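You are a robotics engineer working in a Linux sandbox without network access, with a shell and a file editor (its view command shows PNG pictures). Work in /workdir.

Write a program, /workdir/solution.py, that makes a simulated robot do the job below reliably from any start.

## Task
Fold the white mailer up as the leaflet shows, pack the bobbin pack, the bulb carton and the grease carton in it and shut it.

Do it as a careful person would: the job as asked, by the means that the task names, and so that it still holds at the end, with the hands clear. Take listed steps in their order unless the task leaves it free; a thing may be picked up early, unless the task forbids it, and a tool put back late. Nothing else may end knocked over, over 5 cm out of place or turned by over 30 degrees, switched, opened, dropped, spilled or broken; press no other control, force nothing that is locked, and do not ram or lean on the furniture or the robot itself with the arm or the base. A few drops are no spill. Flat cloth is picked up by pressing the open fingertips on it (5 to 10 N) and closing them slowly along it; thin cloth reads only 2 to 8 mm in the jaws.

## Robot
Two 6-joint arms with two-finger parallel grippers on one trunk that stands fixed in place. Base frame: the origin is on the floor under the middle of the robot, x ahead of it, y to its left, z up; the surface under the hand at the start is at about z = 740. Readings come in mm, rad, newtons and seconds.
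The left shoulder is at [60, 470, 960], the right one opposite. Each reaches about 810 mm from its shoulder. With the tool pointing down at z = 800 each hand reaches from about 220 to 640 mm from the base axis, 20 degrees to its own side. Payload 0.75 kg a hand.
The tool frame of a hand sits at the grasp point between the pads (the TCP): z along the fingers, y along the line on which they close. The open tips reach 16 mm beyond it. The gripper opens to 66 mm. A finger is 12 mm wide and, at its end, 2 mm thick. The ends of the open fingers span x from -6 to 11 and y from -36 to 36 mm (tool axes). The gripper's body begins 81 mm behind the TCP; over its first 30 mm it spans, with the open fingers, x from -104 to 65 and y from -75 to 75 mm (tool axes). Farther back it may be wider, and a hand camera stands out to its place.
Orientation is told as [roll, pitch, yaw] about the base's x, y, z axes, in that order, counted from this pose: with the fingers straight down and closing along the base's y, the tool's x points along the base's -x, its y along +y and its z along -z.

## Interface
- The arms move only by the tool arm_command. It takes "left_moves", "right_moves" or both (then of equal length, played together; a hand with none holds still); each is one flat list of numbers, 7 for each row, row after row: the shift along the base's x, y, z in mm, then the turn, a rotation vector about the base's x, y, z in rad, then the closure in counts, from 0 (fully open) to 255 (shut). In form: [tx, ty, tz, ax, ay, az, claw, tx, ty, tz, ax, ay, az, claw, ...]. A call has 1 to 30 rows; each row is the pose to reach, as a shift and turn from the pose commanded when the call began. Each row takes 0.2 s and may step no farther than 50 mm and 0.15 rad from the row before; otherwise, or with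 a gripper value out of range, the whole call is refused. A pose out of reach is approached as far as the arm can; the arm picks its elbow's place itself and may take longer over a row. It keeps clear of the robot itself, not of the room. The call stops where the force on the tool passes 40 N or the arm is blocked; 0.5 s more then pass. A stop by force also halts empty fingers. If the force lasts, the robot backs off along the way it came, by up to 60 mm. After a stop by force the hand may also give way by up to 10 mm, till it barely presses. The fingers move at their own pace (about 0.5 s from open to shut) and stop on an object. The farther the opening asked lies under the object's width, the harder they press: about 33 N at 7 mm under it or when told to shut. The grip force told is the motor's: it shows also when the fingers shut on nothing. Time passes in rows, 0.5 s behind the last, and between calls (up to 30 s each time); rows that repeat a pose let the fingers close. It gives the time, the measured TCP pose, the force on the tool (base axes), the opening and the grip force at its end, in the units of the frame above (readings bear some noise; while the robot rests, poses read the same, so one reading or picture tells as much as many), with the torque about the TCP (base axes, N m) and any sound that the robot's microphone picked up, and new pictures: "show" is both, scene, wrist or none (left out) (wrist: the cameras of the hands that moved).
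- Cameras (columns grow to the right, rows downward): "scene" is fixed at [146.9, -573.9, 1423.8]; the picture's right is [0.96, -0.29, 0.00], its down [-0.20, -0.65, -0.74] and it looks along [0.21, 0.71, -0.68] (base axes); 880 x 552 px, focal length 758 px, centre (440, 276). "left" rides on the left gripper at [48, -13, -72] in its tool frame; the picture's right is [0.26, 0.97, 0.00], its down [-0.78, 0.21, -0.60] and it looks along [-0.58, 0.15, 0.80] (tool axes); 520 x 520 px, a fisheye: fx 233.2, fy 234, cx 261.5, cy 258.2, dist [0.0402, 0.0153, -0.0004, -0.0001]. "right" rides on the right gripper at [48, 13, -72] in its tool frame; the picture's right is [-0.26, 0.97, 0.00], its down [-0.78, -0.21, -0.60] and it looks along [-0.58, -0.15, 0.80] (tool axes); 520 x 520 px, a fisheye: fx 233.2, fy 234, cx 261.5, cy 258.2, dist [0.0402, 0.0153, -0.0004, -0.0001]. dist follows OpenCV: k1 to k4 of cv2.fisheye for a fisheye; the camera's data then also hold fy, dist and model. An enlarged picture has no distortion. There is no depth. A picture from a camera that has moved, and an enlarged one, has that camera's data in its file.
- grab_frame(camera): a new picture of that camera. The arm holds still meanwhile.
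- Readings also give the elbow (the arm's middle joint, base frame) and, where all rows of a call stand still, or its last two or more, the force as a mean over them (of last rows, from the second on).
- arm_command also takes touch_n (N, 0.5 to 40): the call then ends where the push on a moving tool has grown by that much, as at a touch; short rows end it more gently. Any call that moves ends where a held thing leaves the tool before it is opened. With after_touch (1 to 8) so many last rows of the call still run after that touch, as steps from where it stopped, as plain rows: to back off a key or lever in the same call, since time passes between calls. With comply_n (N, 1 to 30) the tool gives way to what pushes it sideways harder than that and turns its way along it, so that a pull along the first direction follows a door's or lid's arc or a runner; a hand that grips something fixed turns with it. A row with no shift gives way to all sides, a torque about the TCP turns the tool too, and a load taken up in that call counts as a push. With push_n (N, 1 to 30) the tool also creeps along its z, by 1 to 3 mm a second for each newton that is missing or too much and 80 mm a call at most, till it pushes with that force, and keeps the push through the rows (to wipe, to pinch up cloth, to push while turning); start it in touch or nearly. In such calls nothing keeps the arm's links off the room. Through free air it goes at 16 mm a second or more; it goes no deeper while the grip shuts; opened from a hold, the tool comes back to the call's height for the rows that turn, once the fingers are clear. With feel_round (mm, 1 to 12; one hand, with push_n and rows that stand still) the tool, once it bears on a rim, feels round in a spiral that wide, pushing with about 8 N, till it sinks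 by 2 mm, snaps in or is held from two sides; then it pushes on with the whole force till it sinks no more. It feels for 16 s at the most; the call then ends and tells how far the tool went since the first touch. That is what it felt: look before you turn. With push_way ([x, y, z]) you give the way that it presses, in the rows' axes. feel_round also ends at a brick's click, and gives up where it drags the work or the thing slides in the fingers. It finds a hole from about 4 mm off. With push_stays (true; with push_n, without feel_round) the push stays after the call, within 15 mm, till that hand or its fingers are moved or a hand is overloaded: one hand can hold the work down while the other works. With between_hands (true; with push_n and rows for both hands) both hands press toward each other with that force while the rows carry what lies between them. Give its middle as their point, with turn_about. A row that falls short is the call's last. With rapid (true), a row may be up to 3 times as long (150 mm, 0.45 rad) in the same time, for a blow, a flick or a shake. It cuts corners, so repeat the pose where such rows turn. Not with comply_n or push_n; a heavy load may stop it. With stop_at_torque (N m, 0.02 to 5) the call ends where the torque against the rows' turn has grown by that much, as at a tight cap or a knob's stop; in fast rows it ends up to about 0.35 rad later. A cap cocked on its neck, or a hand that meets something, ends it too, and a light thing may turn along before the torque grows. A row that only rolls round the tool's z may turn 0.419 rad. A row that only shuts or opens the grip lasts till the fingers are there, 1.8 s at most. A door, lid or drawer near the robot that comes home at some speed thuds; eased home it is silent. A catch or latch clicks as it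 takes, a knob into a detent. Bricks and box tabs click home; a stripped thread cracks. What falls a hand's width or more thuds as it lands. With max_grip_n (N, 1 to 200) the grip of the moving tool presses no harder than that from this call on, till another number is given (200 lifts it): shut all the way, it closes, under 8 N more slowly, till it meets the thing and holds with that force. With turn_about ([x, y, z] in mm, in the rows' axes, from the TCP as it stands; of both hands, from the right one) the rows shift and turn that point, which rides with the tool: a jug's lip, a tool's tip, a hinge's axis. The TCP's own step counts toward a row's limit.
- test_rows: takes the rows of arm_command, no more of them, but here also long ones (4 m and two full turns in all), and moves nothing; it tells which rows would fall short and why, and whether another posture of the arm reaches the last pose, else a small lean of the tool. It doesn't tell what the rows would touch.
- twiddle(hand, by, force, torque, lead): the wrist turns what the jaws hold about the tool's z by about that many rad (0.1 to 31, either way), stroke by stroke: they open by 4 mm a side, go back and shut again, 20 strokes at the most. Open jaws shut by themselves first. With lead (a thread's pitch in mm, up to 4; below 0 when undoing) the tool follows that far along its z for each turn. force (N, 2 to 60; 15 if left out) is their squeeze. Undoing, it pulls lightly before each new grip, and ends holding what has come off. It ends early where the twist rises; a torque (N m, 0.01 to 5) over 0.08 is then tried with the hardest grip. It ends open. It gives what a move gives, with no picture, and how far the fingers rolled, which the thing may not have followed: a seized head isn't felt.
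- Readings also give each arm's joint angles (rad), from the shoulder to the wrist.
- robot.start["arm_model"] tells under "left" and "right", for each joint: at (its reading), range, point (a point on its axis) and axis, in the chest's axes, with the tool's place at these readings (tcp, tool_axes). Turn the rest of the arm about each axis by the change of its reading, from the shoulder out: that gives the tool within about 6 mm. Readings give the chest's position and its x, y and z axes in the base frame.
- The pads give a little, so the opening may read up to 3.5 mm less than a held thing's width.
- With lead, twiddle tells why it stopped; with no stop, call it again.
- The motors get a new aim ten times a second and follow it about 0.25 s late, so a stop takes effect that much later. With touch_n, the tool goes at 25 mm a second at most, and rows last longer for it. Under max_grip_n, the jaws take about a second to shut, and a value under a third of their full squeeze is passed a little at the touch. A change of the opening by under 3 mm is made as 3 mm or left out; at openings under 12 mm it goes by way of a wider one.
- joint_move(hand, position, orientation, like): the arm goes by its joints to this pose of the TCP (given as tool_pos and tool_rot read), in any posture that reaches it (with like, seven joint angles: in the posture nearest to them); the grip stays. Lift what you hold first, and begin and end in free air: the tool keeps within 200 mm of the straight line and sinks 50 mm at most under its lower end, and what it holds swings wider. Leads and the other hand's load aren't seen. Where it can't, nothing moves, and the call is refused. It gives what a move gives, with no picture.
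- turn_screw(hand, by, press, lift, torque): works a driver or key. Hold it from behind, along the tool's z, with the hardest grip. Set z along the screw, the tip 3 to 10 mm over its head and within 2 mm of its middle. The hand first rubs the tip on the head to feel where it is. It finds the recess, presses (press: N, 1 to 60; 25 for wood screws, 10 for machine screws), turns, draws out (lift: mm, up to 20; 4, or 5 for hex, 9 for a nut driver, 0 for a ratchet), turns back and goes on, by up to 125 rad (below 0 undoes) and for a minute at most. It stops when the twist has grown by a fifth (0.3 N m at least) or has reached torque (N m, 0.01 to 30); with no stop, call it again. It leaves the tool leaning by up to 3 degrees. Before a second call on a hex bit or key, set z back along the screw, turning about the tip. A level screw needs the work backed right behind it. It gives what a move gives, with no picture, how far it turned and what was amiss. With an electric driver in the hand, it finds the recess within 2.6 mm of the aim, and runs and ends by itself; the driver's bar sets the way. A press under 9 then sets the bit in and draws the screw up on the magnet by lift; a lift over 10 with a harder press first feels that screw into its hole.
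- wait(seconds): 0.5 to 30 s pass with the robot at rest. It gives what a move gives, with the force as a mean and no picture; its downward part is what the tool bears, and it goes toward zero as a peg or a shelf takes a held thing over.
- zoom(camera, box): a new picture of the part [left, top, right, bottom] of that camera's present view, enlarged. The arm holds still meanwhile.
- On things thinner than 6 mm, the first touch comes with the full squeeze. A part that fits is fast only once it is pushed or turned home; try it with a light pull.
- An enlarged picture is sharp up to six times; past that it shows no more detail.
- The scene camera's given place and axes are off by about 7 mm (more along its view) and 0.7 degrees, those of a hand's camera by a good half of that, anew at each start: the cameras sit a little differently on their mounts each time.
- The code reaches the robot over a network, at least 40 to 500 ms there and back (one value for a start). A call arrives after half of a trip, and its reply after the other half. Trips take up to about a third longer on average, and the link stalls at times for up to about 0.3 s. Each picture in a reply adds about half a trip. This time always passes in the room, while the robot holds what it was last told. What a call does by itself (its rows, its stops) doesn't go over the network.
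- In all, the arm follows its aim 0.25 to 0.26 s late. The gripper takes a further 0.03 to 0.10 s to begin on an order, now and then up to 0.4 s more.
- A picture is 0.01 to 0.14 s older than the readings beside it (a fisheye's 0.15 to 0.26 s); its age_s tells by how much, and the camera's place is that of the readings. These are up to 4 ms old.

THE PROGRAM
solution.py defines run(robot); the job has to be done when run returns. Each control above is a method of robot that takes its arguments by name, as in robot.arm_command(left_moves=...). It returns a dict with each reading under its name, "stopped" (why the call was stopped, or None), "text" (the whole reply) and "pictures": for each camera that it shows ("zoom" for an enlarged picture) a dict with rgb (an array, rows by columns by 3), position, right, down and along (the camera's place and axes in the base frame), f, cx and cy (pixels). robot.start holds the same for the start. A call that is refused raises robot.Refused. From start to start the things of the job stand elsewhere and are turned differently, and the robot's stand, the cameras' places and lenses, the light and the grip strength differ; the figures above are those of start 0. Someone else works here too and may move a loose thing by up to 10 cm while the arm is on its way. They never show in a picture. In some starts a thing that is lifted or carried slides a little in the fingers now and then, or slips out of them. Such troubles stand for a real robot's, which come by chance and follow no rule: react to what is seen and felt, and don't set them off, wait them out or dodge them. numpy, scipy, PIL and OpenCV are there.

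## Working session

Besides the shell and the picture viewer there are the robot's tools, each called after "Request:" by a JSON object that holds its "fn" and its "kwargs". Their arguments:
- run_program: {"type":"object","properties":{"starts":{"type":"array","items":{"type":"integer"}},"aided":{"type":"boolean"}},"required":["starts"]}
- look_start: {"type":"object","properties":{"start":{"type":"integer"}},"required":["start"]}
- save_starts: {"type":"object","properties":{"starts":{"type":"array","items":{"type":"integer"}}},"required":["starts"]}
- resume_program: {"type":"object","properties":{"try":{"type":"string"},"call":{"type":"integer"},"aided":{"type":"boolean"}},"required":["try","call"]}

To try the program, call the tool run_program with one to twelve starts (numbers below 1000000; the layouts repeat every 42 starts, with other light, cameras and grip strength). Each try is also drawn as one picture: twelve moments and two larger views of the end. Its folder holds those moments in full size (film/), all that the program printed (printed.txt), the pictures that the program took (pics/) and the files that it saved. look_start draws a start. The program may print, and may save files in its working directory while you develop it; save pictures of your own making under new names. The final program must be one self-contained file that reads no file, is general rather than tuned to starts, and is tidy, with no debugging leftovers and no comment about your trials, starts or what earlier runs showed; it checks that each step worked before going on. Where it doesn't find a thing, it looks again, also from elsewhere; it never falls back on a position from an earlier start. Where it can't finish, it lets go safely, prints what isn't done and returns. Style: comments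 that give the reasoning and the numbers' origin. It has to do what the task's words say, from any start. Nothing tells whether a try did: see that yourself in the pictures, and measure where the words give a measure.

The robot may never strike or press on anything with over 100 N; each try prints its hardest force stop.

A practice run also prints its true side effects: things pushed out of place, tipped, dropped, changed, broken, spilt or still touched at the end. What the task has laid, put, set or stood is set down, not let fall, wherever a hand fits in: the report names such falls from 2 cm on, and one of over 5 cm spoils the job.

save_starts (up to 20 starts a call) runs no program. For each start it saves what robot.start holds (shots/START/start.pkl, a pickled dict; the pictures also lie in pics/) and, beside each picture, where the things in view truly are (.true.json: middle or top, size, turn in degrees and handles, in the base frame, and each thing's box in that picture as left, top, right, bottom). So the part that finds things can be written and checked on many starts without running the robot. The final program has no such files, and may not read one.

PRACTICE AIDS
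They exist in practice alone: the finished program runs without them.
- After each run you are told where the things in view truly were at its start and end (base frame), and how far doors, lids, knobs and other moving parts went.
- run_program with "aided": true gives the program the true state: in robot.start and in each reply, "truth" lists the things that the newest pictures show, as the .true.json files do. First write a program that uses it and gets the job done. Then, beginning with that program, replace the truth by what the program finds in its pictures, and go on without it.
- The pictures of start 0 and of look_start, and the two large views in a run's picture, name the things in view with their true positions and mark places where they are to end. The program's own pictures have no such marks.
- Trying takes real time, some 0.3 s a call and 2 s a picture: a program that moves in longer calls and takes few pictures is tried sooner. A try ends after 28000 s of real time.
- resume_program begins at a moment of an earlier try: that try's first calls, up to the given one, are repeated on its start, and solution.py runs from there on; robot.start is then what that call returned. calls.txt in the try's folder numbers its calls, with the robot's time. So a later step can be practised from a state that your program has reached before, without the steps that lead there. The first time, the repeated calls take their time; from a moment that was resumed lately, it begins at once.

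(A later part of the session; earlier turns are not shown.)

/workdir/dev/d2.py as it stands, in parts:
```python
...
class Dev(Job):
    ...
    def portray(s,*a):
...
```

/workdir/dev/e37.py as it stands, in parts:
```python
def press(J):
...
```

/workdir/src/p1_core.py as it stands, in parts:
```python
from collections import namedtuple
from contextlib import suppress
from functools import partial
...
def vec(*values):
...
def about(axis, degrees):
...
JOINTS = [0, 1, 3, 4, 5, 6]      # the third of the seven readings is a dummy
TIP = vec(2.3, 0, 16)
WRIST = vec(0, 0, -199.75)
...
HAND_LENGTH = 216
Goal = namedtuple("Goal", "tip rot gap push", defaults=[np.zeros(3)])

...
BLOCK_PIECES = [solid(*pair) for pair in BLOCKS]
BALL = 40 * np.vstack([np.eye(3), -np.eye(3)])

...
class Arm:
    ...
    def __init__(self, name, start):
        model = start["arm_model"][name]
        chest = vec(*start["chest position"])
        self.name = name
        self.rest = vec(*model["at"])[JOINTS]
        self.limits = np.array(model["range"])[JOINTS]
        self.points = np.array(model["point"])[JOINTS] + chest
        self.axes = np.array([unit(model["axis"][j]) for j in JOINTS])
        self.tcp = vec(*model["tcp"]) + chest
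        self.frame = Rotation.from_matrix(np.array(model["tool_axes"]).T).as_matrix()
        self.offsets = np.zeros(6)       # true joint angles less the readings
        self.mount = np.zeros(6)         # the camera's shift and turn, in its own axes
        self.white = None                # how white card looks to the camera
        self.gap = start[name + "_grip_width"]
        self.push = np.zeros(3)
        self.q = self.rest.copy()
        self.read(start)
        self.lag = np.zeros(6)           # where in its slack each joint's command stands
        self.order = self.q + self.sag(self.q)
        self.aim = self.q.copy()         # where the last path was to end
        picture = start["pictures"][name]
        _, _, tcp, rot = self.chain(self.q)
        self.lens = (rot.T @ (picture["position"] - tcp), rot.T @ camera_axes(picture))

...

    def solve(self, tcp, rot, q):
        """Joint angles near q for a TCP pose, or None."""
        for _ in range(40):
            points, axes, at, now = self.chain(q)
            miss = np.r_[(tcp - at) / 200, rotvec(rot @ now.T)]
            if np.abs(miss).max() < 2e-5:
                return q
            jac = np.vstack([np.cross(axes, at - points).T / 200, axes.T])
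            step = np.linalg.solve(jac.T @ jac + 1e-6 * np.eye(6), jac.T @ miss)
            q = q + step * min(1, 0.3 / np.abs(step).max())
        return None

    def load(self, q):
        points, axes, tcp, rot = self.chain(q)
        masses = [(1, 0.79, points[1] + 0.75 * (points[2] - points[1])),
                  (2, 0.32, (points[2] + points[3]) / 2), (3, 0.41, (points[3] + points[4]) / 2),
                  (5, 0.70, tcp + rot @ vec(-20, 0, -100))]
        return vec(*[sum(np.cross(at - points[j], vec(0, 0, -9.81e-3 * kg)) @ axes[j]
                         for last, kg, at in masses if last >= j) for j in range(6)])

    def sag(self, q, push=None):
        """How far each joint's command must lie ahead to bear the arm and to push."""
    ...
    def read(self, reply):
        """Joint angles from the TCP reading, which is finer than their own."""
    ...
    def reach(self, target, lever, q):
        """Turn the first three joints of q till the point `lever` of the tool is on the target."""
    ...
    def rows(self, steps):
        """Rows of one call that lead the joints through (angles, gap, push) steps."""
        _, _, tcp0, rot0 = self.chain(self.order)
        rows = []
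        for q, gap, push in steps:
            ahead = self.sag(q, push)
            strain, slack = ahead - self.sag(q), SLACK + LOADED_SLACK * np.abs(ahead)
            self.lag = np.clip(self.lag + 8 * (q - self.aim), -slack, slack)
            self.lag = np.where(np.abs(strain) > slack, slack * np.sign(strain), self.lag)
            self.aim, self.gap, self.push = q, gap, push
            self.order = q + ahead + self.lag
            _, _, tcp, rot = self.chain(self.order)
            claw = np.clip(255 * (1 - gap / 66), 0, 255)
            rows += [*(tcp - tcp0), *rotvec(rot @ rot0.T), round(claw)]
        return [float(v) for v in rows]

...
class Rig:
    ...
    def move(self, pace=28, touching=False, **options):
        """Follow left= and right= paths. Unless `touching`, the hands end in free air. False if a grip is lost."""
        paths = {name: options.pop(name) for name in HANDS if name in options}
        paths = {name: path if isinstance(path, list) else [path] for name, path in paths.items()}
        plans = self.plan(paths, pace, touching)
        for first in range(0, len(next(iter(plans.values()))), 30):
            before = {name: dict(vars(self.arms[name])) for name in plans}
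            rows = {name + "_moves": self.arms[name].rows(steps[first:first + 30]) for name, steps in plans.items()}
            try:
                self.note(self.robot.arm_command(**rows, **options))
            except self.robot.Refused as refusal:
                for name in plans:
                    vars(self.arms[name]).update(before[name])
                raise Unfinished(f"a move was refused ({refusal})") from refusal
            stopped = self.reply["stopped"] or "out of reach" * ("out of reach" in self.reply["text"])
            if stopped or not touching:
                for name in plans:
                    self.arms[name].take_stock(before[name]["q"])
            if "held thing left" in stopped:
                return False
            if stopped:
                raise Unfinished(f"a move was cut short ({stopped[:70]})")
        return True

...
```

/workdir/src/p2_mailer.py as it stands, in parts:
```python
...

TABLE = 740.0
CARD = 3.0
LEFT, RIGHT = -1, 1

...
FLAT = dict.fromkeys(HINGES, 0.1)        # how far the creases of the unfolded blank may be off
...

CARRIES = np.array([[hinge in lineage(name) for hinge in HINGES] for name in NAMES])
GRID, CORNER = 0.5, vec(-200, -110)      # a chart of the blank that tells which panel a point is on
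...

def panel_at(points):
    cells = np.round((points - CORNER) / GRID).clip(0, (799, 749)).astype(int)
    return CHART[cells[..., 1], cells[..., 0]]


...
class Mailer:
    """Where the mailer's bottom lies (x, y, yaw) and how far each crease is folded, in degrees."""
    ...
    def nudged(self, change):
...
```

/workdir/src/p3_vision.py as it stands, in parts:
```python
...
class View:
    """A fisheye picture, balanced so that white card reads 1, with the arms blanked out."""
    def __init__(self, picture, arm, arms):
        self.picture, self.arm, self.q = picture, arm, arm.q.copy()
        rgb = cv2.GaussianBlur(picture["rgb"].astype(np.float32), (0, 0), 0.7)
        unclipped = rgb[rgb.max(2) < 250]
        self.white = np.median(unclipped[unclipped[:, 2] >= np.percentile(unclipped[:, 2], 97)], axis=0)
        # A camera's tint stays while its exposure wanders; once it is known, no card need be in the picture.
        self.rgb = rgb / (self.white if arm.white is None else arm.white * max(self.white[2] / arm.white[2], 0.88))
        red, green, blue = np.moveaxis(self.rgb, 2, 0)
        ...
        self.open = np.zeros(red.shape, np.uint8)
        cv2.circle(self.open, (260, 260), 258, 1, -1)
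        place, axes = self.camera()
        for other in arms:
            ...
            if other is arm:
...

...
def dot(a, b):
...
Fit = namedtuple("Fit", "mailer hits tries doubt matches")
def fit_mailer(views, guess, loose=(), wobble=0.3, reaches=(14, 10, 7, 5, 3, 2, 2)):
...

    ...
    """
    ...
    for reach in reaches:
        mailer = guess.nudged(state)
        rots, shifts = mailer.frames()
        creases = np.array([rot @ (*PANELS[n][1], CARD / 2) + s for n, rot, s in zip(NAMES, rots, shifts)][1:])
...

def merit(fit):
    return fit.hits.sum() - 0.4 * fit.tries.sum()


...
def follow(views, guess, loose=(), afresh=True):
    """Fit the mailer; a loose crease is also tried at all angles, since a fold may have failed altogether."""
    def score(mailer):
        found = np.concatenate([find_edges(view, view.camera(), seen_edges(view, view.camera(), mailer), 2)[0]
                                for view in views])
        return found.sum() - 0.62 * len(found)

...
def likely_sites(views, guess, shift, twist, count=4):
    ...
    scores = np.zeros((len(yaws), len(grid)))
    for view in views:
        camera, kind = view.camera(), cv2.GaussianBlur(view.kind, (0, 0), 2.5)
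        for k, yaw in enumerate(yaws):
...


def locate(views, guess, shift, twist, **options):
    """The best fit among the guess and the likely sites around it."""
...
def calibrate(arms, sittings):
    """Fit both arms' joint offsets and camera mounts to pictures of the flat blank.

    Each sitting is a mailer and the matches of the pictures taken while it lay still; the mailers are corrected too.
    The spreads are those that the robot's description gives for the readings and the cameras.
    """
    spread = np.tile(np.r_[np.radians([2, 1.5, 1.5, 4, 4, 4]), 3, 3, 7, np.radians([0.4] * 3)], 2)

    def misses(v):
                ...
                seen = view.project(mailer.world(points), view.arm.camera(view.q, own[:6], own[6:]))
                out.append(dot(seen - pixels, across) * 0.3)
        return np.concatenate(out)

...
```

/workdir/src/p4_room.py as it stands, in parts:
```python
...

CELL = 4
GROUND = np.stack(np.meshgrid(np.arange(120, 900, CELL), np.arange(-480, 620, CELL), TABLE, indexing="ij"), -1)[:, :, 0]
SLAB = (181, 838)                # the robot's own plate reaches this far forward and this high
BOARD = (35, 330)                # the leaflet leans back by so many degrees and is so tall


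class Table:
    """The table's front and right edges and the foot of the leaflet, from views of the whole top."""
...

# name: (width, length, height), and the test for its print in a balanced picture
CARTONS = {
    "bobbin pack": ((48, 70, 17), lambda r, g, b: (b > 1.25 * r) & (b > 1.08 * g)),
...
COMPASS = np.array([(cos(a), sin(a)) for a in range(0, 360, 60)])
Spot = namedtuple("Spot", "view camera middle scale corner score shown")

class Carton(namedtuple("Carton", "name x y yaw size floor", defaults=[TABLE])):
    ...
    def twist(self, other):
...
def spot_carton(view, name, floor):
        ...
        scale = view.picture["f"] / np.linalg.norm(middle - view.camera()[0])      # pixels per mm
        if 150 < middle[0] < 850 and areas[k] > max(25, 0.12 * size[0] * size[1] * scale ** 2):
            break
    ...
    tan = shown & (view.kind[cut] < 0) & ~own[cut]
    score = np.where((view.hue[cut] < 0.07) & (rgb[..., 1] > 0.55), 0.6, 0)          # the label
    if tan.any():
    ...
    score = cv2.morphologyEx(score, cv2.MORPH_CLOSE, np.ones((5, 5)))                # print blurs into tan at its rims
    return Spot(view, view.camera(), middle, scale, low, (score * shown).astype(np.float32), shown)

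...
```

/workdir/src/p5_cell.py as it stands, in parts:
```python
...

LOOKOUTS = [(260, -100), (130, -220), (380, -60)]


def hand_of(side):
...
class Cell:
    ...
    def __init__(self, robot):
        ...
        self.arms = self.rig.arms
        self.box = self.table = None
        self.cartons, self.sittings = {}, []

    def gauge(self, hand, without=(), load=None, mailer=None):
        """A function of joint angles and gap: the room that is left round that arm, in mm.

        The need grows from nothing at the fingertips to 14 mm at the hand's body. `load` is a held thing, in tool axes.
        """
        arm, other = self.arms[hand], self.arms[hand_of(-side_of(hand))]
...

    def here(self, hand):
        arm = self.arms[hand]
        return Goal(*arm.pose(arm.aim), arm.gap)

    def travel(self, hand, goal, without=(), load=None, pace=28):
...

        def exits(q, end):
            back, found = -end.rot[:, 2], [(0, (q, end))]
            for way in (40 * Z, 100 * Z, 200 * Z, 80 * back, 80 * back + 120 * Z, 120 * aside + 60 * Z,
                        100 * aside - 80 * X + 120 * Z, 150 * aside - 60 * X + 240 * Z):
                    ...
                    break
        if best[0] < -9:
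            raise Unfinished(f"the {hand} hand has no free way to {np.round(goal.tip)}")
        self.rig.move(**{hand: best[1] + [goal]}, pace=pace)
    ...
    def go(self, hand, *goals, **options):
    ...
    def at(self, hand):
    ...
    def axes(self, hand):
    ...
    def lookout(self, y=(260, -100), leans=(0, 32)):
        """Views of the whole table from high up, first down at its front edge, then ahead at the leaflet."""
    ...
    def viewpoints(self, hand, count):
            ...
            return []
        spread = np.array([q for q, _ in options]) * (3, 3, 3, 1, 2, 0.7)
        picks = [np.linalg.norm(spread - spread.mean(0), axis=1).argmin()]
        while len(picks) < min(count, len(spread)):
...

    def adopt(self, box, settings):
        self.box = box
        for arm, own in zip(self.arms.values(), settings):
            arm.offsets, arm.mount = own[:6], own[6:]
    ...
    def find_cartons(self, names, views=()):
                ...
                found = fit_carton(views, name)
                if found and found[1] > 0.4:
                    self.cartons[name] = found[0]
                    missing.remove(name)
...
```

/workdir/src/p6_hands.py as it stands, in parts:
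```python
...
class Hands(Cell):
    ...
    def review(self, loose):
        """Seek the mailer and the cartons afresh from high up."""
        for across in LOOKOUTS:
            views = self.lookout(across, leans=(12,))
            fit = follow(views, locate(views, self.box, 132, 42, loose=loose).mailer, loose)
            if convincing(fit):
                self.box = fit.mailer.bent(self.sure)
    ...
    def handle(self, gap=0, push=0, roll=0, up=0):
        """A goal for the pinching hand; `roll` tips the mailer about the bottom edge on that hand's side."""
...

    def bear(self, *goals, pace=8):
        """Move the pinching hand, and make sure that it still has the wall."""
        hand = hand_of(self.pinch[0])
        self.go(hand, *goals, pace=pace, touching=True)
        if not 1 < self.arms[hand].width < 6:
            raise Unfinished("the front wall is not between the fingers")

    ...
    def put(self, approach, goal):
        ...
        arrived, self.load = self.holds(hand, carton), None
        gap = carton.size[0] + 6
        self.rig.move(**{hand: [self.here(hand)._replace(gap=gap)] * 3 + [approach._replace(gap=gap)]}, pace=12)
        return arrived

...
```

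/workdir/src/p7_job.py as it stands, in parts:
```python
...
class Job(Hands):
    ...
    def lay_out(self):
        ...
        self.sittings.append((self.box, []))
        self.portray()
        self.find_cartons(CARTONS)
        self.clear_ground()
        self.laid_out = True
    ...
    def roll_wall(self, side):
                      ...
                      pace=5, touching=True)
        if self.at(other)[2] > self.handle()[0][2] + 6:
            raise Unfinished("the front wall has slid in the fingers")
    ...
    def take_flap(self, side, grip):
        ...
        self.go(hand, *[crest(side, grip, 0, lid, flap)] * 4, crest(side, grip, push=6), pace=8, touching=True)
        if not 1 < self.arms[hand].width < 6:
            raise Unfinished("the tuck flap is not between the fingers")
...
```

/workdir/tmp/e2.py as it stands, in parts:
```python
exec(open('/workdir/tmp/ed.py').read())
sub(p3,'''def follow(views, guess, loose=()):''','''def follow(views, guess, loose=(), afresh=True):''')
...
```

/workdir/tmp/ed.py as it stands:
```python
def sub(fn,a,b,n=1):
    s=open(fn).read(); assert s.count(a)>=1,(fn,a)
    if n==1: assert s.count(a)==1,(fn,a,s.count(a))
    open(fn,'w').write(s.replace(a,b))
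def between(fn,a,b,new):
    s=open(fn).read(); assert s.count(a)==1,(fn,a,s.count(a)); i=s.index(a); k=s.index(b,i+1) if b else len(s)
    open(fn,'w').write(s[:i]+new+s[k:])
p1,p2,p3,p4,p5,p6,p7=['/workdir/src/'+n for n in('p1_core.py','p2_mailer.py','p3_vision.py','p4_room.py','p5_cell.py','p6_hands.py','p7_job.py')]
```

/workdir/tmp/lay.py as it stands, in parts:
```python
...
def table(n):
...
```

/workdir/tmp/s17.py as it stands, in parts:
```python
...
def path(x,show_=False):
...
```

```bash
cd /workdir && cat > tmp/e3.py <<'E'
exec(open('/workdir/tmp/ed.py').read())
sub(p6,'''        hand = hand_of(self.pinch[0])
        self.go(hand, *goals, pace=pace, touching=True)
        if not 1 < self.arms[hand].width < 6:
''','''        hand = hand_of(self.pinch[0])
        self.go(hand, *goals, pace=pace, touching=True)
        if not self.has_card(hand):
''')
sub(p6,'''    def bear(self''','''    def has_card(self, hand):
        """One layer of card reads 2 to 3 mm in the jaws."""
        return 1 < self.arms[hand].width < 6

    def bear(self''')
sub(p7,'if not 1 < self.arms[hand].width < 6:','if not self.has_card(hand):')
sub(p7,'if self.at(other)[2] > self.handle()[0][2] + 6:','if not self.has_card(other) or self.at(other)[2] > self.handle()[0][2] + 6:')
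sub(p6,'''        gap = carton.size[0] + 6
        self.rig.move(**{hand: [self.here(hand)._replace(gap=gap)] * 3 + [approach._replace(gap=gap)]}, pace=12)
''','''        opened = self.here(hand)._replace(gap=carton.size[0] + 6)
        self.rig.move(**{hand: [opened] * 3 + [approach._replace(gap=opened.gap) if arrived else opened]}, pace=12)
''')
E
python3 tmp/e3.py; mkdir -p tmp/pre_tidy && cp src/*.py tmp/pre_tidy/; awk 'length>120 {print FILENAME":"FNR": "$0}' src/p[1-5]*.py; grep -n "seen\b" src/p1_core.py; grep -n "doubt\b\|\.doubt" src/*.py; grep -n "self.blur\|self.reply\b" src/*.py; grep -n "spot\.\(shown\|view\|corner\)" src/*.py | head
```

```text
src/p1_core.py:96: FINGER = [(0, -5.2, 5.2, 0, 1.5), (54, -25, 14, 5, 25), (56, -26, 25, 5, 26), (76, -31, 25, 7, 26), (92, -21, 15, 7, 26)]
src/p1_core.py:273:         """How far the wrist is from the end of its reach, and from the shoulder's axis, near which the arm whips round."""
src/p3_vision.py:125:     # Lying card is white and ends in tan, or in the dark beyond the table. Raised card takes on the table's colour, so there any step will do,
src/p4_room.py:44:             counts = np.convolve(np.histogram(border @ about(Z, yaw)[:, 0], np.arange(0, 1200, 4))[0], np.ones(3), "same")
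src/p4_room.py:91:         return np.hypot(other.x - self.x, other.y - self.y) < 15 and abs(self.twist(other)) < 15 and all(other.size == self.size)
src/p5_cell.py:50:         """The least room along some goals; nearness to a stretched arm, a straight wrist or a joint's end counts too."""
src/p5_cell.py:217:             fit = max((locate([view], Mailer(380, 190, -90), 180, 180, loose=FLAT, wobble=3) for view in views[:3]), key=merit)
368:        self.seen = self.robot.grab_frame(camera=name)
369:        return View(self.seen["pictures"][name], self.arms[name], self.arms.values())
src/p3_vision.py:139:Fit = namedtuple("Fit", "mailer hits tries doubt matches")
src/p3_vision.py:146:    The result counts, by panel, the edge points found and sought; `doubt` is the spread left in each figure.
src/p3_vision.py:183:    doubt = np.sqrt(np.diag(np.linalg.inv(normal)))
src/p3_vision.py:184:    return Fit(mailer, hits, tries, dict(zip(["x", "y", "yaw"] + HINGES, doubt)), matches)
src/p7_job.py:123:        """Do a step. Where it goes wrong, get clear, see how things stand (`loose` names the creases in doubt), and redo it."""
src/p1_core.py:309:        self.reply, self.clicks = robot.start, 0
src/p1_core.py:312:        self.reply = reply
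src/p1_core.py:347:            stopped = self.reply["stopped"] or "out of reach" * ("out of reach" in self.reply["text"])
src/p5_cell.py:202:        box, self.blur, settings = calibrate(self.arms, self.sittings)
src/p5_cell.py:203:        if np.mean(good) < 0.6 or self.blur > 2.2:
src/p4_room.py:142:            hull = cv2.convexHull(((spot.view.project(corners, spot.camera) - spot.corner) * 16).astype(np.int32))
```

```bash
cd /workdir && cat > tmp/e4.py <<'E'
exec(open('/workdir/tmp/ed.py').read())
# ---- p1
sub(p1,'from collections import namedtuple\n','''"""Fold a one-piece card mailer as its leaflet shows, pack three cartons in it and shut it.

The arms' readings are some degrees off, so both arms are first calibrated on pictures of the flat blank. A model of
the mailer (its place and the angle of each crease) is then fitted to the hand cameras' pictures before and after each
fold: the strokes are laid out in the model's frame, and the same fit tells whether the fold has held. A step that has
not worked raises Unfinished; the hands then get clear, look again from above and redo it.

Lengths are in mm, forces in N and angles in degrees, but those of the joints in rad.
"""
from collections import namedtuple
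''')
between(p1,'TIP = vec(2.3','Goal = namedtuple','''TIP = vec(2.3, 0, 16)            # between the fingertips, in tool axes (from the robot's description)
WRIST = vec(0, 0, -199.75)       # where the last three axes meet (from the arm model)
HAND_LENGTH = 216                # from the wrist to the fingertips
# The stretched arm spans 595 mm to the wrist. Near the shoulder's axis a small step needs a large swing.
REACH, CRAMP = 585, 185
# The joints' give, measured as commanded less read angles: a dead band of friction (rad), which in the shoulder
# grows by a share of the sag, and a sag under load (rad per N m). Commands lead by both, so the tool keeps its path.
SLACK = vec(4.7, 2, 9, 3.2, 2.8, 6.3) * 1e-3
LOADED_SLACK = vec(0, 0.56, 0, 0, 0, 0)
SAG = vec(5.5, 2.75, 2.9, 11.5, 11.5, 14) * 1e-3
ROW_TURN = 0.11                  # of the 0.15 rad that a row may turn; the rest is for that lead
# Place of the fingertips, tool axes, gap between the fingers, and the force with which the tips are to press.
''')
sub(p1,'''(56, -26, 25, 5, 26), (76, -31, 25, 7, 26), (92, -21, 15, 7, 26)]''','''(56, -26, 25, 5, 26), (76, -31, 25, 7, 26),
          (92, -21, 15, 7, 26)]''')
sub(p1,'''BALL = 40 * np.vstack([np.eye(3), -np.eye(3)])''','''BALL = 40 * np.vstack([np.eye(3), -np.eye(3)])       # an arm's link round a point of its middle''')
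sub(p1,'''        self.order = self.q + self.sag(self.q)
''','''        self.order = self.q + self.sag(self.q)       # the command that stands
''')
between(p1,'    def solve(self','    def load(self','')
sub(p1,'''    def load(self, q):
''','''    def load(self, q):
        """Gravity's torque on each joint; the links' masses (kg) are those that explain the sag."""
''')
sub(p1,'''"""How far the wrist is from the end of its reach, and from the shoulder's axis, near which the arm whips round."""''','''"""How far the wrist is from being too far from the shoulder, or too near its axis."""''')
sub(p1,'''        rows = []
        for q, gap, push in steps:
            ahead''','''        rows = []
        for q, gap, push in steps:
            # A joint's command takes up the slack on the side to which the joint moves or pushes.
            ahead''')
sub(p1,'''        self.seen = self.robot.grab_frame(camera=name)
        return View(self.seen["pictures"][name], self.arms[name], self.arms.values())''','''        picture = self.robot.grab_frame(camera=name)["pictures"][name]
        return View(picture, self.arms[name], self.arms.values())''')
sub(p1,'''        for first in range(0, len(next(iter(plans.values()))), 30):
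''','''        for first in range(0, len(next(iter(plans.values()))), 30):      # a call takes 30 rows
''')
# ---- p2
sub(p2,'''TABLE = 740.0
CARD = 3.0
''','''TABLE = 740.0                    # from the robot's description
CARD = 3.0                       # thickness: the jaws' reading on one layer, with the pads' give
''')
sub(p2,'''CARRIES = np.array(''','''# For each panel: the creases that it turns with.
CARRIES = np.array(''')
sub(p2,'''def panel_at(points):
''','''def panel_at(points):
    """The number of the panel at points of the flat blank, or -1."""
''')
# ---- p3
sub(p3,'''        unclipped = rgb[rgb.max(2) < 250]
''','''        unclipped = rgb[rgb.max(2) < 250]        # the brightest of these, in blue, are white card
''')
sub(p3,'''        cv2.circle(self.open, (260, 260), 258, 1, -1)
''','''        cv2.circle(self.open, (260, 260), 258, 1, -1)        # the fisheye's round field
''')
between(p3,'    # Lying card is white and ends','    steep = ','''    # Lying card is white and ends in tan, or in the dark beyond the table. Raised card takes on the table's colour,
    # so there any step will do, and best one on each side of the flutes. The divisors are some times the grain.
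''')
sub(p3,'''Fit = namedtuple("Fit", "mailer hits tries doubt matches")''','''Fit = namedtuple("Fit", "mailer hits tries matches")''')
sub(p3,'''    The result counts, by panel, the edge points found and sought; `doubt` is the spread left in each figure.
''','''    The search narrows from round to round (`reaches`, in pixels). The result counts, by panel, the edge points found
    and sought, and keeps the matches for calibration.
''')
between(p3,'    mailer = guess.nudged(state)\n    doubt','\n\ndef merit','    return Fit(guess.nudged(state), hits, tries, matches)\n')
sub(p3,'''def merit(fit):
''','''def merit(fit):
    """Edge points found beyond those that a wrong fit finds by chance."""
''')
sub(p3,'''    def score(mailer):
''','''    def score(mailer):
        """Edges found; one that is sought in vain weighs more, so hiding or showing edges gains nothing."""
''')
sub(p3,'''    for view in views:
        camera, kind = view.camera()''','''    for view in views:       # a silhouette point fits where there is card 9 mm inside it and table 9 mm outside
        camera, kind = view.camera()''')
sub(p3,'''    The spreads are those that the robot's description gives for the readings and the cameras.
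''','''    The spreads are those that the robot's description gives for the readings and the cameras. Gives the last mailer,
    the blur that is left (pixels) and each arm's settings.
''')
sub(p3,'''                out.append(dot(seen - pixels, across) * 0.3)''','''                out.append(dot(seen - pixels, across) * 0.3)       # neighbouring points err together''')
# ---- p4
sub(p4,'''CELL = 4
GROUND = np.stack(np.meshgrid(np.arange(120, 900, CELL), np.arange(-480, 620, CELL), TABLE, indexing="ij"), -1)[:, :, 0]
SLAB = (181, 838)                # the robot's own plate reaches this far forward and this high
BOARD = (35, 330)                # the leaflet leans back by so many degrees and is so tall
''','''# Points 4 mm apart on the table's plane, over all that the arms reach.
GROUND = np.stack(np.meshgrid(np.arange(120, 900, 4), np.arange(-480, 620, 4), TABLE, indexing="ij"), -1)[:, :, 0]
# Measured in the cameras' pictures:
SLAB = (181, 838)                # the robot's own plate reaches this far forward and this high
BOARD = (35, 330)                # the leaflet leans back by so many degrees and is so tall
''')
sub(p4,'''            counts = np.convolve(np.histogram(border @ about(Z, yaw)[:, 0], np.arange(0, 1200, 4))[0], np.ones(3), "same")
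''','''            counts = np.histogram(border @ about(Z, yaw)[:, 0], np.arange(0, 1200, 4))[0]
            counts = np.convolve(counts, np.ones(3), "same")
''')
sub(p4,'''# name: (width, length, height), and the test for its print in a balanced picture
''','''# name: (width, length, height), and the test for its print in a balanced picture: blue, green and orange.
# The tan table stays under 2.7 in r * r / (g * b) and over 0.77 in b / g; the latter still tells where red is clipped.
''')
sub(p4,'''        return np.hypot(other.x - self.x, other.y - self.y) < 15 and abs(self.twist(other)) < 15 and all(other.size == self.size)
''','''        shift = np.hypot(other.x - self.x, other.y - self.y)
        return shift < 15 and abs(self.twist(other)) < 15 and all(other.size == self.size)
''')
sub(p4,'"view camera middle scale corner score shown"','"view camera middle scale corner score"')
sub(p4,'.astype(np.float32), shown)','.astype(np.float32))')
sub(p4,'''        if 150 < middle[0] < 850 and''','''        # It must lie within the table's depth and be an eighth of the carton's top at least.
        if 150 < middle[0] < 850 and''')
sub(p4,'''    score = np.where((view.hue[cut] < 0.07) & (rgb[..., 1] > 0.55), 0.6, 0)          # the label''','''    score = np.where((view.hue[cut] < 0.07) & (rgb[..., 1] > 0.55), 0.6, 0)          # the white label''')
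# ---- p5
sub(p5,'''LOOKOUTS = [(260, -100), (130, -220), (380, -60)]
''','''# y of the left and the right hand for a look from above; what one pair leaves hidden or far off, the next shows.
LOOKOUTS = [(260, -100), (130, -220), (380, -60)]
''')
sub(p5,'''        self.box = self.table = None
        self.cartons, self.sittings = {}, []
''','''        self.box = self.table = None
        self.cartons = {}        # those that are not packed yet
        self.sittings = []       # the pictures of the flat blank, for calibration
''')
sub(p5,'''        The need grows from nothing at the fingertips to 14 mm at the hand's body. `load` is a held thing, in tool axes.
''','''        The need grows from nothing at the fingertips to 14 mm at the hand's body, for what a few degrees of error
        make there; the forearm's middle needs 55 mm. `load` is a held thing, in tool axes.
''')
sub(p5,'''"""The least room along some goals; nearness to a stretched arm, a straight wrist or a joint's end counts too."""''','''"""The least room along some goals; nearness to a stretched arm, straight wrist or joint's end counts too."""''')
sub(p5,'''    def here(self, hand):
''','''    def here(self, hand):
        """The goal at which a hand's last path ended."""
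''')
sub(p5,'''        def exits(q, end):
''','''        def exits(q, end):
            """Ways out of a pose (up, back along the fingers, or to the hand's own side), with their lengths."""
''')
sub(p5,'''        if best[0] < -9:
''','''        if best[0] < -9:         # the wanted 8 mm and more are gone
''')
sub(p5,'''        spread = np.array([q for q, _ in options]) * (3, 3, 3, 1, 2, 0.7)
''','''        spread = np.array([q for q, _ in options]) * (3, 3, 3, 1, 2, 0.7)      # evens out the joints' ranges
''')
sub(p5,'''        box, self.blur, settings = calibrate(self.arms, self.sittings)
        if np.mean(good) < 0.6 or self.blur > 2.2:
''','''        box, blur, settings = calibrate(self.arms, self.sittings)
        if np.mean(good) < 0.6 or blur > 2.2:        # pictures of a blank that lay still agree to about a pixel
''')
sub(p5,'''    def adopt(self, box, settings):
''','''    def adopt(self, box, settings):
        """Take a calibration over."""
''')
sub(p5,'''        for across in LOOKOUTS:
            views = self.lookout(across)
            fit = max((locate([view], Mailer(380, 190, -90), 180, 180, loose=FLAT, wobble=3) for view in views[:3]), key=merit)
''','''        middle = Mailer(380, 190, -90)       # of the search, which spans the arms' reach and every turn
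        for across in LOOKOUTS:
            views = self.lookout(across)
            fit = max((locate([view], middle, 180, 180, loose=FLAT, wobble=3) for view in views[:3]), key=merit)
''')
sub(p5,'''        self.portray()
        self.table = Table(views, self.box)
''','''        self.portray()
        self.table = Table(views, self.box)          # once more, with the finer calibration
''')
sub(p5,'''                if found and found[1] > 0.4:
''','''                if found and found[1] > 0.4:         # a carton in full view scores 0.7 or more
''')
E
python3 tmp/e4.py; grep -n "\.solve(\|CELL" src/*.py tmp/lay.py dev/d2.py | head; grep -n "CELL" tmp/*.py | head -3
```

```text
src/p1_core.py:198:        self.q = coarse + jac.T @ np.linalg.solve(jac @ jac.T + 100 * np.eye(3), miss)
src/p3_vision.py:181:            step = np.linalg.solve(normal, rows.T @ (weights * misses) - state / spread ** 2)
tmp/e4.py:96:sub(p4,'''CELL = 4
tmp/e4.py:97:GROUND = np.stack(np.meshgrid(np.arange(120, 900, CELL), np.arange(-480, 620, CELL), TABLE, indexing="ij"), -1)[:, :, 0]
```

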